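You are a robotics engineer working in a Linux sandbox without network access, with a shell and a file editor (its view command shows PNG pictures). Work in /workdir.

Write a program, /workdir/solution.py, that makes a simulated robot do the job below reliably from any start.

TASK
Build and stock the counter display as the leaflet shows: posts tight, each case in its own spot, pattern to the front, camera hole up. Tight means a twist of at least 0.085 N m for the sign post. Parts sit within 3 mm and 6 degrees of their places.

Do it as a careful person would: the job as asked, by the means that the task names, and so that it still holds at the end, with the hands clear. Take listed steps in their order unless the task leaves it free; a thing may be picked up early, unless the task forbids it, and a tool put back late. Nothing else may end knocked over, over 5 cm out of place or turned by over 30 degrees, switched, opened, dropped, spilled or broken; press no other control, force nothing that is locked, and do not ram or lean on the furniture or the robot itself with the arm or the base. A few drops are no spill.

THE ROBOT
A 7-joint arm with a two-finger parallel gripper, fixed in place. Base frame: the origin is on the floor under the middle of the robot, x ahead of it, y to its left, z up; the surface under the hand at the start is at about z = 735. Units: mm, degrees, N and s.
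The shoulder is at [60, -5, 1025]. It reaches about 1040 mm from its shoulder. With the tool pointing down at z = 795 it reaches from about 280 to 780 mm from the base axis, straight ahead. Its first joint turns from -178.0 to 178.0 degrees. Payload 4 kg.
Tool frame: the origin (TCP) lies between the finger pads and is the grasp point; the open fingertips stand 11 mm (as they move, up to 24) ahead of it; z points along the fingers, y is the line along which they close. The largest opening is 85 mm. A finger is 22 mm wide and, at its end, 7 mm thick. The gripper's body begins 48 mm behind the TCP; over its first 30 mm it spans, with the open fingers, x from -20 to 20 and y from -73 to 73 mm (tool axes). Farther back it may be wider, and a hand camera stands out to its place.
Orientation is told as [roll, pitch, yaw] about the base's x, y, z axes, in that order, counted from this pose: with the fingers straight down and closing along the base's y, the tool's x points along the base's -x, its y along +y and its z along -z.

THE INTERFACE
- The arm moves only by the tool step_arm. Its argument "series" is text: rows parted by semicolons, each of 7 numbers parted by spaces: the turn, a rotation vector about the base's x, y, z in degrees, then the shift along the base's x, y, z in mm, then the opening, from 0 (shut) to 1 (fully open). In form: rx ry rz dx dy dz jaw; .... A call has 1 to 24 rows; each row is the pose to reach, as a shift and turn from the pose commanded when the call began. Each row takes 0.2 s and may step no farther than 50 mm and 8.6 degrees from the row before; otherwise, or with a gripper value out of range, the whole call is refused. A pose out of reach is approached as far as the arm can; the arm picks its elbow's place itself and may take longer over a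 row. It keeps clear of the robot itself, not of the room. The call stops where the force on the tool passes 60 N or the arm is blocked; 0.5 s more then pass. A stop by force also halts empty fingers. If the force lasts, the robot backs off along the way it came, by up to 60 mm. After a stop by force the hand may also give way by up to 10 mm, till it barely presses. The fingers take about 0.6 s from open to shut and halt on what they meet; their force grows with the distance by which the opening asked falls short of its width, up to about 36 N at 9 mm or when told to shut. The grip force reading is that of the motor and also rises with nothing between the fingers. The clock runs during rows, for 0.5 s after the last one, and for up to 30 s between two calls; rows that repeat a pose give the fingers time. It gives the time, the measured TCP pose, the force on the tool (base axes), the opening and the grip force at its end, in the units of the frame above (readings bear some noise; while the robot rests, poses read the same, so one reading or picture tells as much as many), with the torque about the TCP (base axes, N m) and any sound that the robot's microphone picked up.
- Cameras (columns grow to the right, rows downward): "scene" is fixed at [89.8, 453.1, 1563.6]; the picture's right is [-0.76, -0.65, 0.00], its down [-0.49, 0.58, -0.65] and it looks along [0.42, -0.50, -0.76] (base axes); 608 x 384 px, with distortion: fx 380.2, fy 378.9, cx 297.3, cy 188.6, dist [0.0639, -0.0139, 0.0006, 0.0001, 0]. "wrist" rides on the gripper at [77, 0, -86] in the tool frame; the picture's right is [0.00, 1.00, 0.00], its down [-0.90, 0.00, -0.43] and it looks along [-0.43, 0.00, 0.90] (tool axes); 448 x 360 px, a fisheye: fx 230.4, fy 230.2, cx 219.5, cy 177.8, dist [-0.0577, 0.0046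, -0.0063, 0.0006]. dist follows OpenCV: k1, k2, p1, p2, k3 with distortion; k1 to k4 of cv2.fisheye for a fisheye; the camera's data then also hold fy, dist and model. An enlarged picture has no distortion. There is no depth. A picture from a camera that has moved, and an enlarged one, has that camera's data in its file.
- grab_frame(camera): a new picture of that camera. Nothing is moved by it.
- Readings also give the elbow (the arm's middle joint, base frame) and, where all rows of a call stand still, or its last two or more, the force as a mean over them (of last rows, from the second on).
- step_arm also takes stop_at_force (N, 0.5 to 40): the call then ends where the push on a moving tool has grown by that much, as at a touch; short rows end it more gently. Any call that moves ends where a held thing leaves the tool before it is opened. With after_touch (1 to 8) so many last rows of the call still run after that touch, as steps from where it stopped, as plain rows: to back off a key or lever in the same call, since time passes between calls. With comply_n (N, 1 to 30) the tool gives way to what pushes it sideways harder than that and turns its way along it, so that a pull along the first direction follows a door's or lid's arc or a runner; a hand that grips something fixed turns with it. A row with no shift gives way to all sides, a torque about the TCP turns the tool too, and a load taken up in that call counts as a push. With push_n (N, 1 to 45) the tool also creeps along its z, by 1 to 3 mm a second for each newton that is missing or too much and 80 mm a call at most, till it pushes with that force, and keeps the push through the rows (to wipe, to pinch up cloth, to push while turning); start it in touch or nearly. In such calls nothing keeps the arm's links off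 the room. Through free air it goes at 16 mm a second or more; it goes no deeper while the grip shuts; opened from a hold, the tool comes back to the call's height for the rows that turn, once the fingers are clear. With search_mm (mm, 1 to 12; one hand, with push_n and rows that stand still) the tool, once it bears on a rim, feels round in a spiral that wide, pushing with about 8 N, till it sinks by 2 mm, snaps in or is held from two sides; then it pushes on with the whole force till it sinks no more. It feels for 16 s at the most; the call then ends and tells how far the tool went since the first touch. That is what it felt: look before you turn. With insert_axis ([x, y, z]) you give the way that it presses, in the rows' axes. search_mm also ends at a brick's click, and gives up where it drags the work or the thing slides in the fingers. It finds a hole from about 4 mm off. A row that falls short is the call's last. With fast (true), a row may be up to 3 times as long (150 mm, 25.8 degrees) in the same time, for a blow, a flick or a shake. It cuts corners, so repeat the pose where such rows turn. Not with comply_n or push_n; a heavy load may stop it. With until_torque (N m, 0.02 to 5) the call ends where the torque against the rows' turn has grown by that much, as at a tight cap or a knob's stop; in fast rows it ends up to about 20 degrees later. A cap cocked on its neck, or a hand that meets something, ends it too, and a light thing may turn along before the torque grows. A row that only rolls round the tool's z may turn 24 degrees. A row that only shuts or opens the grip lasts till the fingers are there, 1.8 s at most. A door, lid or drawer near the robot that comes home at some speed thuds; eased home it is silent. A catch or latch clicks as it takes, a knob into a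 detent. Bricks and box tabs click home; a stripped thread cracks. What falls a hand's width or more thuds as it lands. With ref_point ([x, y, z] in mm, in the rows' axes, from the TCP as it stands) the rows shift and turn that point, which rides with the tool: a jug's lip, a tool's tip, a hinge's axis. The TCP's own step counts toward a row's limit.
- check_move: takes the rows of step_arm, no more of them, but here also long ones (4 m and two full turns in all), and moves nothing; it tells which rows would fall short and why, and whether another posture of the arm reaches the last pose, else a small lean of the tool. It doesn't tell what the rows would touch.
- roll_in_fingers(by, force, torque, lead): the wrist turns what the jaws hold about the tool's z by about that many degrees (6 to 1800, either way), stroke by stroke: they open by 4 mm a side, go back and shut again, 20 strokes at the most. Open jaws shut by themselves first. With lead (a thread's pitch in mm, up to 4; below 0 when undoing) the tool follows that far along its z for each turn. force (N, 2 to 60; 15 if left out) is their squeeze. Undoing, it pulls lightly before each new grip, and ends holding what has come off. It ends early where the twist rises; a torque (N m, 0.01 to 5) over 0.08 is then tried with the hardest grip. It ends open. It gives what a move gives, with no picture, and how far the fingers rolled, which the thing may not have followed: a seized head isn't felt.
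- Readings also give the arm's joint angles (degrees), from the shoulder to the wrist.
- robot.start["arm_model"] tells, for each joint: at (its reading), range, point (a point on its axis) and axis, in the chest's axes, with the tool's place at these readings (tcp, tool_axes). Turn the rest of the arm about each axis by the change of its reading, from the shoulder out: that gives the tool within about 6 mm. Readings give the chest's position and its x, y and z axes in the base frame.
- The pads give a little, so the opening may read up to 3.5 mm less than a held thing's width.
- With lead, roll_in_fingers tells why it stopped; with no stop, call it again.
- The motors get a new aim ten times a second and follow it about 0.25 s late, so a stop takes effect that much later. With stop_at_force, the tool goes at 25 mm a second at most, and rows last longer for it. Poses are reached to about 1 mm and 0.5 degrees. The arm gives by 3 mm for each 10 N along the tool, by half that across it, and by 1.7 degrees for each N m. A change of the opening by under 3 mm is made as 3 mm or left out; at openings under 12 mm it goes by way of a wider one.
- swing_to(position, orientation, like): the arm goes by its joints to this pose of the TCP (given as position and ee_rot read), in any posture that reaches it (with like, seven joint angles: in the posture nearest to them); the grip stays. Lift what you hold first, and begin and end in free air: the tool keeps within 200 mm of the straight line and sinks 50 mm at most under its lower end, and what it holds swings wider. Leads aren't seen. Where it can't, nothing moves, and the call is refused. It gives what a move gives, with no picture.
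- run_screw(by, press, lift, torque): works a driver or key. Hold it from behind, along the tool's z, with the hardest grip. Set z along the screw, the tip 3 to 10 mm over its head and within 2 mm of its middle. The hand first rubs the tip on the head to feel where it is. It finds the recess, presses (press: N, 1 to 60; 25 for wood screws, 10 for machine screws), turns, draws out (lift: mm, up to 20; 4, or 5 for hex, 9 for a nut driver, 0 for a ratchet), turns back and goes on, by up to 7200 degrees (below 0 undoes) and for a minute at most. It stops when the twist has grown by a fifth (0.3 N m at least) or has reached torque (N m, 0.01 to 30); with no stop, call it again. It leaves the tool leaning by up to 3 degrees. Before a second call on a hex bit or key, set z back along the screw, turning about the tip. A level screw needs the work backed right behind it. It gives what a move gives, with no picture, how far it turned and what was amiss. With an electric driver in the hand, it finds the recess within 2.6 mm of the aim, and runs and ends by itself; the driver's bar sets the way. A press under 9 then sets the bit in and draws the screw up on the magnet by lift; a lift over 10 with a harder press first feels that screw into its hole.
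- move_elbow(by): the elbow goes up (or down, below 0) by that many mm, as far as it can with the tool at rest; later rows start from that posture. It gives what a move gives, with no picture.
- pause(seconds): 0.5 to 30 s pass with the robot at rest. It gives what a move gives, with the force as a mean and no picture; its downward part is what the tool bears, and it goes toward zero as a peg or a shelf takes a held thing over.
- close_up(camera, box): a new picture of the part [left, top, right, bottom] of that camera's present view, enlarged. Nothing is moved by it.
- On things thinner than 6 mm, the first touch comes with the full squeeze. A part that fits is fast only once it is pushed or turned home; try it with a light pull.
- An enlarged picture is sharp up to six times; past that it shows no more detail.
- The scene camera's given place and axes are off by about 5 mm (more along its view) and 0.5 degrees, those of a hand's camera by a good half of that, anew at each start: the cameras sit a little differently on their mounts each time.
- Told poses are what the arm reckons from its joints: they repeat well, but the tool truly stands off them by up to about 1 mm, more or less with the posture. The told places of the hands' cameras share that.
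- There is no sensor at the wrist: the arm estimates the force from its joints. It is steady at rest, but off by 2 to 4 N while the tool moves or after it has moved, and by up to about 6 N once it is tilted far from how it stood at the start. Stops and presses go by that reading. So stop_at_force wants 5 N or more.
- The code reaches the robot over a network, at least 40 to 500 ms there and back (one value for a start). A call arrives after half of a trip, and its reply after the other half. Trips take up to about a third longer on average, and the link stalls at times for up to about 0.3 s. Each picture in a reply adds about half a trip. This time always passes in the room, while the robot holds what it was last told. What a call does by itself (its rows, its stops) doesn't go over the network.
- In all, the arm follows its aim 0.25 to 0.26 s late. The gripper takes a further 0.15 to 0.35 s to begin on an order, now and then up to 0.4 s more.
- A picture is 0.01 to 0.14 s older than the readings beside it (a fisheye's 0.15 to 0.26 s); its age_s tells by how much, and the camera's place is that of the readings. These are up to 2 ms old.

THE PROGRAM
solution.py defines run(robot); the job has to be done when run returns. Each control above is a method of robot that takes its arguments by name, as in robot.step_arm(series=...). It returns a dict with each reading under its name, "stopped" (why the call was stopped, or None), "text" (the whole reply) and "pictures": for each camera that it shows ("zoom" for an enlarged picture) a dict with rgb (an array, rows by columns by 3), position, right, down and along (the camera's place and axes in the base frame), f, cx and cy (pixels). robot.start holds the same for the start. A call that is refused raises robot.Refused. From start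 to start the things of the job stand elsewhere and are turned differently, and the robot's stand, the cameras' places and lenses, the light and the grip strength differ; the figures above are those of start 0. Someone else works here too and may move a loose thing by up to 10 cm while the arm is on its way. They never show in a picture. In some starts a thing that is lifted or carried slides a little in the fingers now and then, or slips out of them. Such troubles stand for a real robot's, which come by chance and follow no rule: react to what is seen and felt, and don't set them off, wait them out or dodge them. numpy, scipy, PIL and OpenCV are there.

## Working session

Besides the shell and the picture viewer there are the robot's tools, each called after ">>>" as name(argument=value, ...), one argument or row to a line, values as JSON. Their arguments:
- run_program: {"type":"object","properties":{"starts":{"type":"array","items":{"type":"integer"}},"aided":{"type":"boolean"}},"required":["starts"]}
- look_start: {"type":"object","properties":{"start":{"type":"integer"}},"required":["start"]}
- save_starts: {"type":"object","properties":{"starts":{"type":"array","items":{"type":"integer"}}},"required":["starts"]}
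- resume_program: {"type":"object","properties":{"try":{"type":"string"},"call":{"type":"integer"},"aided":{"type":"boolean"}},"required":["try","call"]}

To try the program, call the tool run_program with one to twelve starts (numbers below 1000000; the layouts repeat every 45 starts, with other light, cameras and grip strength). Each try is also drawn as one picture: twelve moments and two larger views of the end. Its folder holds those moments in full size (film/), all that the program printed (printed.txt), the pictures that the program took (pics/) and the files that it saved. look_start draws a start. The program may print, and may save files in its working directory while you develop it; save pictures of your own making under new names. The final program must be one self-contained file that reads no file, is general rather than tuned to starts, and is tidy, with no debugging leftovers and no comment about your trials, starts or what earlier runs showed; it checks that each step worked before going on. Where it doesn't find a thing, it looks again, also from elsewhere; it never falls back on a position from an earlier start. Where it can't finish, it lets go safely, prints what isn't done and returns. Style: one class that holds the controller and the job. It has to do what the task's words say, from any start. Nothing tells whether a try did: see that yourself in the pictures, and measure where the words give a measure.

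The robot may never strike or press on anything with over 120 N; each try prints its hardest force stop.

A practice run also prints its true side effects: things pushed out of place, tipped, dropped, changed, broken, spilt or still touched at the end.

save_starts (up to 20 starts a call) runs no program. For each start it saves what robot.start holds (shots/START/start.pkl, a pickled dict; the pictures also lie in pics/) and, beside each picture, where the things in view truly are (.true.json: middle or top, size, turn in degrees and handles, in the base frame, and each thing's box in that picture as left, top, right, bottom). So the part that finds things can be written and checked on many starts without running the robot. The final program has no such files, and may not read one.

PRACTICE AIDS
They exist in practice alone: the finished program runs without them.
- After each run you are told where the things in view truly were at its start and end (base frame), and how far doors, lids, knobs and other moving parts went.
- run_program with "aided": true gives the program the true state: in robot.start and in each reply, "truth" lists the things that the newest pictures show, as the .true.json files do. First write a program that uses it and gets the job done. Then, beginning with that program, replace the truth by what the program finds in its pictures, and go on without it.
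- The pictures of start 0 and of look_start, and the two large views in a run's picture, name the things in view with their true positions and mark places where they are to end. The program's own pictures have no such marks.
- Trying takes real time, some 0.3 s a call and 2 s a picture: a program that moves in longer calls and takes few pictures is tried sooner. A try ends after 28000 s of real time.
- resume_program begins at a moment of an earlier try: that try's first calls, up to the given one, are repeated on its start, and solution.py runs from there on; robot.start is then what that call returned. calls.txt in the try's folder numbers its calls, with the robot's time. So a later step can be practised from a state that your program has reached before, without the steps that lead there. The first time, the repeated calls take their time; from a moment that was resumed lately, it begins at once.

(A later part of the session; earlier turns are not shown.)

```bash
cd /workdir/dev; ls; ls src; wc -l src/*.py; cat mk.sh
```

```text
__pycache__
e1.py
e10.py
e2.py
e3.py
e4.py
e5.py
e6.py
e7.py
e8.py
e9.py
ef.py
ex.py
go.sh
he0.pkl
kin.py
lg.sh
lib.py
m1.py
m2.py
m3.py
m4.py
m5.py
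mk.sh
off.py
p1.py
p2.py
p3.py
p4.py
p5.py
p6.py
p7.py
p8.py
src
sub.py
t1.py
t10.py
t11.py
t12.py
t13.py
t14.py
t15.py
t16.py
t17.py
t18.py
t19.py
t2.py
t20.py
t21.py
t22.py
t23.py
t24.py
t25.py
t26.py
t27.py
t28.py
t29.py
t3.py
t30.py
t31.py
t32.py
t33.py
t34.py
t35.py
t36.py
t37.py
t38.py
t4.py
t5.py
t6.py
t7.py
t8.py
t9.py
tools.py
a_geom.py
b_shapes.py
c_vision.py
d_job.py
e_class.py
f_1find.py
f_2plan.py
f_3act.py
f_4job.py
harness.py
main_all.py
main_collect.py
main_drop.py
main_final.py
main_photo.py
main_post.py
main_post2.py
main_prep.py
main_steps.py
main_trim.py
main_win.py
main_win2.py
main_x.py
   167 src/a_geom.py
   137 src/b_shapes.py
   185 src/c_vision.py
    95 src/d_job.py
   354 src/e_class.py
   264 src/f_1find.py
   123 src/f_2plan.py
   293 src/f_3act.py
    99 src/f_4job.py
   182 src/harness.py
    10 src/main_all.py
    17 src/main_collect.py
    15 src/main_drop.py
     4 src/main_final.py
    23 src/main_photo.py
    16 src/main_post.py
    34 src/main_post2.py
     6 src/main_prep.py
    13 src/main_steps.py
    28 src/main_trim.py
    27 src/main_win.py
    46 src/main_win2.py
    20 src/main_x.py
  2158 total
#!/bin/sh
# usage: mk.sh main.py  -> solution.py
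cd /workdir/dev/src
cat a_geom.py b_shapes.py c_vision.py d_job.py e_class.py f_*.py harness.py > ../lib.py 2>/dev/null
[ -n "$1" ] && cat ../lib.py $1 > /workdir/solution.py
python -c "import ast;ast.parse(open('/workdir/solution.py').read())"
```

```bash
cd /workdir/dev; cat src/f_2plan.py
```

```text
    # ------------------------------------------------------------ choosing grips

    def seat(self, step):
        """Where a step's part belongs, following the play of the parts that carry it."""
        seat = self.plinth.pose @ step.seat
        if not step.on:
            return seat
        ends = np.outer(SIDES, (SHAPES[step.kind].face[0], 0, 0))
        carriers = step.on[0], step.on[-1]
        ends = np.array([apply(inv(seat) @ on.part.pose @ inv(on.seat) @ step.seat, end)
                         for on, end in zip(carriers, ends)])
        return seat @ pose(ends.mean(0) * (1, 1, 0), np.degrees((ends[1] - ends[0])[1] / norm(ends[1] - ends[0])) * UP)

    def difficulty(self, tools, width, *but):
        """The cost of working at each tool pose and of rising from it: near things and near the arm's limits."""
        tools = np.concatenate([raised(tools, by) for by in (0, 14, 32, 48)])
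        pins = [moved(part.pose, part.shape.pins) for part in self.parts if not any(part is other for other in but)]
        obstacles = np.concatenate([self.obstacles(*but)[1:], *pins])
        gaps = clearance(tools, hand_boxes(width + LET_GO), obstacles, 12.0).reshape(4, -1).min(0)
        strain = self.posture(tools)[1].reshape(4, -1)[:3].max(0)
        beyond = (strain > 1) | (angle(tools[:len(gaps), :3, 2], -UP) > 57)
        return 0.25 * (12 - gaps) ** 2 + 60 * np.maximum(1 - gaps, 0) + 20 * strain ** 2 + 500 * beyond

    def best_placing(self, step, part, hold, width):
        """The cost of the best way to set a part down, and the part's poses in the seat as it enters and ends."""
        rule = HANDLING[step.kind]
        turn, cant, short = np.array(list(product(rule.turns, rule.cants, rule.shorts))).T
        tipped = pose(turn=np.outer(cant, unit(np.cross(hold[:3, 1], UP))))
        lift = short + width / 2 * np.abs(np.sin(np.radians(cant)))
        aside = tipped[:, :3, 2] * (1, 1, 0) * (rule.entry - lift[:, None]) / 2
        round_ = pose(turn=np.outer(turn, UP))
        corner = pose((np.sign(hold[0, 3]) * (part.shape.face[0] - CORNER), 0, CORNER))
        tipped = tipped @ corner @ pose(turn=(0, np.sign(hold[0, 3]) * rule.dip, 0)) @ inv(corner)
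        enter = round_ @ pose((0, rule.bias, rule.entry)) @ tipped
        end = round_ @ pose(np.outer(lift, UP) - aside) @ tipped
        tools = self.seat(step) @ end @ hold
        costs = self.difficulty(tools, width, part) + 0.8 * np.abs(cant) + 0.6 * short
        if step.kind == 'post':
            costs += 0.1 * np.abs(self.posture(tools)[0][:, 6] - 40)
        best = costs.argmin()
        return costs[best], SimpleNamespace(enter=enter[best], end=end[best], round=round_[best])

    def best_parking(self, part, top, hold, width):
        """The cost of the best way to lay a part aside with one of its axes up, and the tool pose for it.

        A post is laid along the plinth, where the hand has room to lean either way.
        """
        spots = product(*PARKING, [MAT - self.deck]) if part.kind != 'post' else [(0, 0, 0)]
        spots = np.array([(*spot_, yaw) for spot_ in spots for yaw in range(0, 360, 30 if spot_[2] else 180)])
        places = self.plinth.pose @ pose(spots[:, :3], spots[:, 3:] * UP) @ resting(part.shape, top)
        costs = self.difficulty(places @ hold, width, part) + 1e3 * (lowest(places @ hold, hand_boxes(width)) < MAT)
        costs += 10 * (25 - clearance(raised(places, 25 * (part.kind == 'post')), part.shape.boxes, self.obstacles(part)[1:]))
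        costs += 0.05 * norm((places - self.plinth.pose)[:, :2, 3], axis=1)
        if top[2] == 0:
            across, ahead = np.cross(top, UP), -unit(top + UP)
            again = pose(part.shape.corners.mean(0) + top * (abs(top) @ part.shape.corners[-1]) - 10 * ahead)
            again[:3, :3] = np.c_[np.cross(across, ahead), across, ahead]
            costs += np.minimum(*[self.difficulty(places @ again @ pose(turn=turn * UP), 30, part) for turn in (0, 180)]) / 2
        return costs.min(), places[costs.argmin()] @ hold

    def reaching(self, part, holds, width):
        """The tool poses for some holds, raised to clear what the part lies on, and their costs."""
        tools, hand = part.pose @ holds, np.concatenate([hand_boxes(width), hand_boxes(width + 13)])
        lifts = np.maximum(lowest(part.pose, part.shape.boxes) + 1.7 - lowest(tools, hand), 0)
        tools = pose(np.outer(lifts, UP)) @ tools
        lever = norm((tools @ (0, 0, fingertip(width), 1))[:, :2] - apply(part.pose, part.shape.corners.mean(0))[:2], axis=1)
        costs = self.difficulty(tools, width + 4, part) + lifts + 0.08 * lever + (lever / 20) ** 2
        costs += 1e3 * ((lifts > 9) | (clearance(tools, hand_boxes(width)[12:], moved(part.pose, part.shape.boxes)) < 2))
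        for miss in self.misses:
            costs += 40 * (norm((tools - miss)[:, :3] * (30, 30, 30, 1), axis=(1, 2)) < 10)
        return tools, costs + 0.004 * np.abs(self.posture(tools)[0][:, 6] - self.reading['joint angles'][6])

    def direct_grips(self, step, part):
        """Ways to take a part straight to its seat, each with a function that tells the cost of the rest."""
        rule, face = HANDLING[part.kind], part.shape.face
        cants = np.array(rule.pick_cants, float)
        for yaw, offset, lean, less in product(rule.yaws, rule.offsets, rule.leans, rule.shallower):
            width = 2 * face[1 if yaw % 180 == 0 else 0]
            height = face[2] - rule.depth + less + 11 * abs(np.sin(np.radians(lean)))
            grasp = pose(height * UP, yaw * UP) @ DOWN @ pose((offset, 0, 0))
            wrist = pose(turn=(0, lean, 0)) @ pose(-fingertip(width) * UP)
            tools, costs = self.reaching(part, grasp @ pose(turn=np.outer(cants, AXES[0])) @ wrist, width)
            costs += 2.5 * np.abs(cants) - 0.04 * offset + 0.2 * abs(lean) + max(2 * less, -0.05 * less)
            hold = inv(part.pose) @ tools[0]
            yield SimpleNamespace(cost=costs.min(), tool=tools[costs.argmin()], hold=hold, width=width, slack=3.0,
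                                  rest=partial(self.best_placing, step, part, hold, width), parks=False)

    def parking_grips(self, part):
        """Ways to move a part to a free spot, as much nearer to upright as one grip allows."""
        points, up = part.shape.edges[:, 0], part.pose[2, :3]
        middle, size = (points.min(0) + points.max(0)) / 2, np.ptp(points, axis=0)
        turns_left = [0 if top[2] == 1 else 1 if 0 < np.abs(np.cross(top, UP)) @ size < 70 else 2 for top in AXES]
        for across in (axis for axis in AXES if abs(axis) @ size < 70 and abs(axis @ up) < 0.7):
            width, down = abs(across) @ size, -unit(up - across * (across @ up))
            grasp = pose(middle)
            grasp[:3, :3] = np.c_[np.cross(across, down), across, down]
            length, _, height = size @ np.abs(grasp[:3, :3]) / 2
            offset, depth, lean, cant = np.array(list(product(
                both_ways(0.35 * length, 0.7 * length), (min(2 * height - 8, 26), min(height, 13)),
                both_ways(15, 30, 45), both_ways(10, 20, 30)))).T
            holds = grasp @ pose(np.c_[offset, 0 * offset, depth - height], np.outer(lean, AXES[1]))
            wrist = pose(-fingertip(width) * UP)
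            tools, costs = self.reaching(part, holds @ pose(turn=np.outer(cant, AXES[0])) @ wrist, width)
            costs += HARD + 0.1 * np.abs(lean) + 1.5 * np.abs(cant) + (26 - depth)
            for k, (top, left) in product(np.argsort(costs), zip(AXES, turns_left)):
                hold = inv(part.pose) @ tools[k] @ inv(wrist) @ pose(turn=(-cant[k], 0, 0)) @ wrist
                hold = pose(across * (across @ (middle - hold[:3, 3]))) @ hold
                if hold[:3, 2] @ top < -0.55 and across @ top == 0 and abs(top) @ size < STEADY and costs[k] < 3 * HARD:
                    yield SimpleNamespace(cost=costs[k] + 60 * left, tool=tools[k], hold=hold, width=width, parks=True,
                                          slack=3 + abs(cant[k]) / 3, rest=partial(self.best_parking, part, top, hold, width))

    def best_grip(self, step, part):
        """The cheapest way to take a part: its cost, the tool pose, the hold and the width between the pads."""
        best = SimpleNamespace(cost=np.inf)
        upright = part.pose[2, 2] > 0.9
        may_park = (part.kind in LOOSE or part.kind == 'post' and not upright) and part.parked < (1 if upright else 4)
        for plans in (self.direct_grips(step, part), self.parking_grips(part) if may_park else ()):
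            for plan in sorted(plans, key=lambda plan: plan.cost) if best.cost > HARD else ():
                if plan.cost < best.cost:
                    cost, plan.end = plan.rest()
                    plan.cost += cost
                    best = plan if plan.cost < best.cost else best
        return best
```

```bash
cd /workdir/dev; cat src/f_3act.py src/f_4job.py
```

```text
    # ------------------------------------------------------------ taking and setting down

    def candidates(self, step):
        """The known parts that would do for a step."""
        taken = [other.part for other in self.steps if other is not step]
        return [part for part in self.parts if part.kind == step.kind and part.colour == step.colour
                and not any(part is other for other in taken)]

    def choose(self, step):
        """The part that is easiest to take for a step; it is searched for if none is known."""
        if not self.survey(lambda: bool(self.candidates(step))):
            step.part = self.new_part(step.kind, step.colour, self.seat(step))
            step.part.lost = True
            self.parts.append(step.part)
            raise RuntimeError('the part was not found')
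        return min(self.candidates(step), key=lambda part: self.best_grip(step, part).cost
                   + 0.01 * norm((part.pose - self.seat(step))[:2, 3]) - 3 * HARD * (part is step.part))

    def close_up_of(self, part):
        return self.close_view(apply(part.pose, part.shape.corners), 16)

    def look_round(self, part):
        """Brings a part's stand and the loose parts near it up to date. Tells whether the part is still known."""
        view = self.wide_view()
        if part.carrier is not None and not self.measure(part.carrier, [view], STAND_SPREAD):
            raise RuntimeError(f'the {part.carrier.kind} was not seen')
        self.find_loose(view, part.pose[:3, 3], 160)
        return any(part is other for other in self.parts)

    def clear_above(self, tool, least=0.0):
        """The pose raised by at least so much, and farther if the wide open hand needs it."""
        tools = pose(np.outer(np.arange(least, 330, 10), UP)) @ tool
        return tools[np.argmax(clearance(tools, hand_boxes(FULL_OPENING), self.obstacles()) > 8)]

    def fetch(self, step):
        """Takes the part for a step and lifts it clear. A loose part is measured from two sides first."""
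        for _ in range(8):
            self.raise_elbow()
            part = self.choose(step)
            plan, views = self.best_grip(step, part), []
            if plan.cost > 3 * HARD:
                step.part, part.lost = part, True
                raise RuntimeError('the part cannot be gripped where it lies')
            above = self.clear_above(plan.tool @ pose(-(HANDLING[part.kind].depth + 55) * UP))
            if part.carrier is None:
                sides = np.array([self.clear_above(pose(above[:3, 1] * 60 * side) @ above) for side in SIDES])
                self.travel(sides[np.argmin(sides[:, 2, 3] + 100 * self.posture(sides)[1])])
                views.append(self.close_up_of(part))
            self.travel(above)
            count = len(self.parts)
            if not self.look_round(part):
                if part is step.part and len(self.parts) < count:
                    self.parts.append(part)
                    part.lost = True
                    raise RuntimeError('the part is not where it was left')
                continue
            step.part = part
            views.insert(0, self.close_up_of(part))
            if part.pose[2, 2] < 0.9 and part.kind != 'post':
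                self.refit(part, views, end_for_end(part.shape, [part.pose]), FALLEN_ROUNDS[1:])
            if not self.measure(part, views, SPREADS[part.kind], least=FAIR_FIT - 0.03 * (TRIES - step.tries)):
                part.lost = True
                raise RuntimeError('the part was not seen from close by')
            self.settle(part)
            expected, plan = plan.tool, self.best_grip(step, part)
            if norm((expected - plan.tool)[:3, 3]) < 30 and norm(turn_of(plan.tool @ inv(expected))) < 20:
                self.take(part, plan)
                if not plan.parks:
                    return
                self.park()
        raise RuntimeError('the part could not be taken')

    def take(self, part, plan):
        rule = HANDLING[part.kind]
        self.misses.append(plan.tool)
        self.set_jaws(plan.width + 13)
        side = max(AXES @ part.pose[:3, :3].T, key=lambda normal: normal @ plan.tool[:3, 1])
        above = pose(unit(UP - side * side[2]) * (rule.depth + 6)) @ plan.tool
        self.move(raised(above, max(8.0, (self.tool - above)[2, 3] - 30)))
        self.trim(above)
        if self.sink(plan.tool, 3.0, 8) > 1.5:
            raise RuntimeError('the fingers met something')
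        self.set_jaws(plan.width - rule.squeeze)
        if not plan.width - 4.5 < self.reading['grip_width'] < plan.width + plan.slack:
            raise RuntimeError('the fingers did not close on the part')
        self.held, self.width, part.carrier = part, max(plan.width, self.reading['grip_width']), None
        self.spare_place = plan.end @ inv(plan.hold) if plan.parks else part.pose
        self.parking, self.misses = plan.parks, []
        miss = inv(self.tool) @ part.pose @ plan.hold
        self.grip = pose(miss[:3, 3] * (1, 0, 1), turn_of(miss) * (0, 1, 0)) @ inv(plan.hold)
        self.move(raised(self.tool, 26 + rule.sag), 3.0)

    def park(self):
        """Sets the held part down away from its seat."""
        part, place = self.held, self.spare_place
        self.travel(raised(place @ inv(self.grip), 26 + HANDLING[part.kind].sag))
        for nudge in NUDGES:
            part.pose = self.tool @ self.grip
            with suppress(RuntimeError):
                self.find_grip([self.close_up_of(part)])
            tool = pose((*nudge, 0)) @ place @ inv(self.grip)
            self.trim(raised(tool, 22))
            if self.sink(raised(tool, -2), 1.5, 6) < (8 if part.kind in ('case', 'card', 'sign') else 14):
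                part.parked += 1
                self.let_go()
                return self.withdraw()
        raise RuntimeError('the part could not be set down')

    def find_grip(self, views):
        """Finds how the part sits in the fingers. The farther it seems to have slid, the better it has to fit."""
        part, rule = self.held, HANDLING[self.held.kind]
        known, pads = part.pose, self.tool @ pose((fingertip(self.width) - rule.depth / 2) * UP)
        tries = [(0, 0, (1, 0.3, 3, rule.wobble, 0.1, rule.wobble))]
        tries += [(*slide, (2, 0.3, 3.5, max(rule.wobble, 1), 1.7, rule.wobble)) for slide in SLIDES if slide[0] < rule.depth]
        best, best_share, bar = known, 0.0, 0.0
        for number, (drop, swing, spread) in enumerate(tries):
            part.pose = raised(pads @ pose(turn=(0, swing, 0)) @ inv(pads) @ known, -drop)
            change, share = self.fit(views, [part], spread, pads)
            slid = inv(pads) @ change @ part.pose @ inv(known) @ pads
            merit = share - 0.06 * (number > 0) - 0.005 * (norm(slid[:3, 3]) + norm(turn_of(slid)))
            if merit > bar:
                best, best_share, bar = change @ part.pose, share, merit
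            if bar > 0.72:
                break
        if best_share < 0.5:
            raise RuntimeError('the part was not seen in the hand')
        part.pose, self.grip = best, inv(self.tool) @ best

    def look_at_hand(self, step, earlier=()):
        """Measures how the part sits in the fingers and, in the same pictures, the display. Gives the close-ups.

        Earlier close-ups have the part in the same place before another background, and so tell the two apart.
        """
        part, rule = self.held, HANDLING[self.held.kind]
        part.pose = self.tool @ self.grip
        corners = apply(part.pose, part.shape.corners)
        views = [self.close_view(np.vstack([corners, apply(self.seat(step), ring(35, 0))]))]
        if rule.aside:
            feet = corners[part.shape.corners[:, 2] < 1]
            views.append(self.close_view(feet[np.argsort(apply(inv(self.tool), feet)[:, 0])[-2:]]))
        for view in earlier:
            carried = self.tool @ inv(view.tool)
            view.tool, view.camera, view.hand = self.tool, carried @ view.camera, moved(carried, view.hand)
        self.find_grip([*views, *earlier])
        self.look_at_display([self.wide_view(), views[0]])
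        for on in step.on:
            seen = on.kind == 'post' or self.measure(on.part, views, (0.5, 0.5, 0.01, 0.01, 0.01, 0.5), search=False)
            if on.kind == 'holder' and not seen and not self.measure(on.part, views, SEATED):
                on.part.lost = True
                raise RuntimeError('the holder was not seen')
        return views

    def look_at_display(self, views):
        self.shift(self.plinth, levelled(self.plinth.pose, self.deck) @ inv(self.plinth.pose))
        if not self.measure(self.plinth, views, STAND_SPREAD):
            raise RuntimeError('the plinth was not seen')

    def look_at_posts(self, posts):
        """Measures the tip of the post under the camera, which is far nearer to the hand than the plinth is."""
        tips = [apply(post.pose, ring(8, SHOULDER + 10)) for post in posts]
        view = self.close_view(max(tips, key=lambda tip: apply(inv(self.tool), tip)[0, 0]))
        change, share = self.fit([view], posts, (1.5, 1.5, 0.3, 0.01, 0.01, 0.01))
        for post in posts if share >= GOOD_FIT else ():
            self.shift(post, change)

    def astray(self, place):
        """How far any corner of the held part is from where it would be at a place."""
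        return np.abs(apply(self.held.pose - place, self.held.shape.corners)).max()

    def line_up(self, step):
        """Brings the held part to a little above its seat and measures it. Gives the placing and the close-ups."""
        rule, views = HANDLING[step.kind], []
        for _ in range(4):
            placing = self.best_placing(step, self.held, inv(self.grip), self.width)[1]
            waiting = pose((0, -rule.aside, 12 + rule.sag)) @ placing.enter
            self.travel(self.seat(step) @ waiting @ inv(self.grip))
            views = self.look_at_hand(step)
            if self.astray(self.seat(step) @ waiting) < 7:
                if step.kind == 'sign':
                    self.look_at_posts([on.part for on in step.on])
                return placing, views
        raise RuntimeError('the part would not line up')

    def insert(self, goal, depth):
        """Lowers the held part so deep into its seat, and tells if it went in. A case that jams is eased round."""
        left, play = self.sink(goal, 1.2, 6), min(0.6 * depth, HANDLING[self.held.kind].play)
        if self.held.kind == 'case' and play <= left < depth - 1:
            felt = self.send(np.zeros((2, 3)), np.zeros((2, 3)), push_n=6, search_mm=3, insert_axis=[0, 0, -1])
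            left = (self.tool - goal)[2, 3] if 'sank' in (felt or '') else left
        return left < play

    def set_down(self, step):
        """Lowers the held part into its seat, a little to one side or another if it catches, and lets go."""
        for nudge in NUDGES:
            placing, views = self.line_up(step)
            enter, end = pose((*nudge, 2.5)) @ placing.enter, pose((*nudge, 0)) @ placing.end
            self.move(raised(self.seat(step) @ enter @ inv(self.grip), 1.5))
            self.look_at_hand(step, views)
            if self.astray(self.seat(step) @ enter) > 7:
                continue
            self.trim(self.seat(step) @ enter @ inv(self.grip))
            if self.insert(self.seat(step) @ end @ inv(self.grip), (placing.enter - placing.end)[2, 3]):
                break
            self.move(raised(self.seat(step) @ enter @ inv(self.grip), 2), 2.0)
        else:
            raise RuntimeError('the part did not go in')
        self.let_go()
        step.part.pose, step.part.lost, step.turned = self.seat(step), True, 0.0
        step.part.carrier = self.plinth
        if step.kind != 'post':
            self.withdraw()
            self.inspect(step)

    def screw(self, step):
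        """Lines the hand up with a post that stands on its stud, and turns the post until it is tight."""
        step.part.lost = True
        middle = apply(step.part.pose, (SHOULDER - HANDLING['post'].depth + 4 + fingertip(14)) * UP)
        tool = tool_pose((*middle, 0, 0, self.here()[5]))
        if norm(self.tool[:3, 3] - middle) > 8:
            self.travel(raised(tool, 70))
            self.set_jaws(30)
        self.trim(tool)
        for _ in range(6):
            stop = self.command('roll_in_fingers', by=720, force=60, torque=TIGHT, lead=PITCH)
            step.turned += abs(self.reading['fingers rolled'])
            if stop and 'torque asked' not in stop:
                break
            if stop and (step.turned > 1000 or abs(self.reading['fingers rolled']) < 15):
                self.opening = self.reading['grip_width']
                self.withdraw()
                return self.inspect(step)
        raise RuntimeError('the post did not get tight')

    def let_go(self):
        self.held.pose = self.tool @ self.grip
        self.held = None
        self.set_jaws(self.width + LET_GO)

    def withdraw(self):
        """Rises until the hand is free, and opens it wide."""
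        self.move(raised(self.tool, 22), 3.0)
        self.move(self.clear_above(self.tool, 25))
        self.set_jaws(FULL_OPENING)

    def sits(self, step):
        """Whether the foot of a step's part is in its seat, whichever way round it fits."""
        part, seat = step.part, self.seat(step)
        feet = part.shape.corners[part.shape.corners[:, 2] < 1]
        for turn in HANDLING[step.kind].turns:
            turned = part.pose @ pose(turn=turn * UP)
            off = np.abs(apply(inv(seat) @ turned, feet) - feet)
            if off.max() < 7.0 and (off[:, 2].max() < 3.8 or step.kind == 'post'):
                part.pose, part.carrier = turned if off.max() < 3.8 and step.kind != 'post' else seat, self.plinth
                return True
        return False

    def inspect(self, step):
        """Looks whether a step's part sits in its seat: from where the hand is, and if in doubt from other sides."""
        part, used, views = step.part, [], []
        tipping = SPREADS[part.kind][3] if part.kind in ('case', 'card') else 0.0
        spreads = np.add(SEATED, (0, 0, 0, tipping, 0, 0)), np.maximum(SPREADS[part.kind], (2, 2, 5, 0, 0, 0))
        part.lost = True
        self.look_at_display([self.wide_view()])
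        for repeat in range(3):
            if repeat:
                part.pose = self.seat(step)
                self.travel(self.vantage(apply(part.pose, part.shape.face[2] * UP), 220, used, subject=part))
            used.append(self.tool)
            views = [self.close_up_of(part), *views[:1]]
            if self.measure(part, views, *spreads) and self.sits(step):
                part.lost = False
                return
        raise RuntimeError('the part does not sit right')

    def straighten(self, step):
        """A case tips forward in its holder. Rocking it back sets its foot to the front wall, and it stays upright."""
        case, seat = step.part, self.seat(step)
        if apply(inv(self.plinth.pose @ step.seat) @ case.pose, case.shape.face[2] / 2 * UP)[1] > -2.2:
            return
        opening, height = 36.0, case.shape.face[2] - 10
        tools = np.array([[seat @ pose((0, face - 11, height + fingertip(opening)), yaw * UP) @ DOWN
                           for yaw in (90, 270)] for face in (-23, 8)])
        costs = sum(self.difficulty(pair, opening, case) for pair in tools)
        costs += 0.01 * np.abs(self.posture(tools[0])[0][:, 6] - self.reading['joint angles'][6])
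        free, pushed = tools[:, costs.argmin()]
        self.set_jaws(opening)
        self.travel(raised(free, 25))
        self.trim(free)
        self.move(pushed, 2.5)
        self.move(free, 2.0)
        case.pose = seat @ pose((0, -0.8, 0), (1, 0, 0))
        self.withdraw()
        self.inspect(step)
    # ------------------------------------------------------------ the whole job

    def install(self, step):
        """Does one step of the leaflet, or what is left of it."""
        if step.part is None or step.part.carrier is not self.plinth:
            if self.held is None:
                self.fetch(step)
            self.set_down(step)
        if step.kind == 'post':
            self.screw(step)
        if step.kind == 'case':
            self.straighten(step)
        step.done = True

    def recover(self, trouble):
        """Gets the hand free after something has gone wrong, and finds the stand that may have been moved."""
        if self.held is None:
            self.set_jaws(self.reading['grip_width'] + LET_GO)
            self.withdraw()
        else:
            self.move(raised(self.tool, 15), 3.0)
        self.raise_elbow()
        for stand in (self.plinth, self.tray, self.rack):
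            if stand is not None and (stand.kind in trouble or stand is self.plinth and 'tight' in trouble):
                self.find_again(stand)

    def attempt(self, step, action, stake=1):
        """Runs an action for a step, at the cost of some of the step's tries if it goes wrong."""
        try:
            action(step)
        except RuntimeError as trouble:
            print(f'{step.kind}: {trouble}')
            step.tries -= stake
            with suppress(RuntimeError):
                self.recover(str(trouble))

    def track_down(self, step):
        """Finds a step's lost part. If it is not in its seat, it may have upset others as it fell."""
        self.find_lost(step.part)
        if not self.sits(step):
            step.done, self.upset = False, True

    def check(self, step):
        top = apply(step.part.pose, step.part.shape.face[2] * UP)
        self.travel(self.vantage(top, 200, subject=step.part))
        self.inspect(step)
        if step.kind == 'case':
            self.straighten(step)

    def review(self):
        """Looks again at each part on the display, but for those that are vouched for by a part which they carry."""
        self.upset, self.reviewed = False, True
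        for step in reversed(self.steps):
            if step.done and not any(on is step for other in self.steps if other.done for on in other.on):
                self.attempt(step, self.check)

    def put_back(self):
        """Lets go of a part that cannot be fitted, where it was taken from."""
        with suppress(RuntimeError):
            self.park()
        if self.held is not None:
            with suppress(RuntimeError):
                self.sink(raised(self.tool, -400), 20.0, 6)
                self.let_go()
                self.withdraw()

    def work(self):
        """Does the steps in their order. Lost parts are tracked down first, and the display is reviewed last."""
        while True:
            open_steps = [step for step in self.steps if step.tries > 0]
            lost = [step for step in open_steps if step.part is not None and step.part.lost]
            ready = [step for step in open_steps if not step.done and all(on.done and not on.part.lost for on in step.on)]
            if lost:
                self.attempt(lost[0], self.track_down, 3)
            elif self.held is not None and (self.parking or not ready or ready[0].part is not self.held):
                self.put_back()
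                if self.held is not None:
                    return
            elif ready and not self.upset:
                self.attempt(ready[0], self.install)
                self.reviewed = False
            elif self.upset or not self.reviewed:
                self.review()
            else:
                return

    def build(self):
        """Does the whole job, takes the hand away and tells what is not done."""
        try:
            self.start_up()
            self.survey(self.complete)
            self.work()
        except RuntimeError as trouble:
            print(trouble)
        with suppress(RuntimeError):
            self.withdraw()
        undone = [f'step {number} ({step.kind})' for number, step in enumerate(self.steps, 1)
                  if not step.done or step.part.lost]
        print('Not done: ' + ', '.join(undone) if undone else 'The display is built and stocked.')
```

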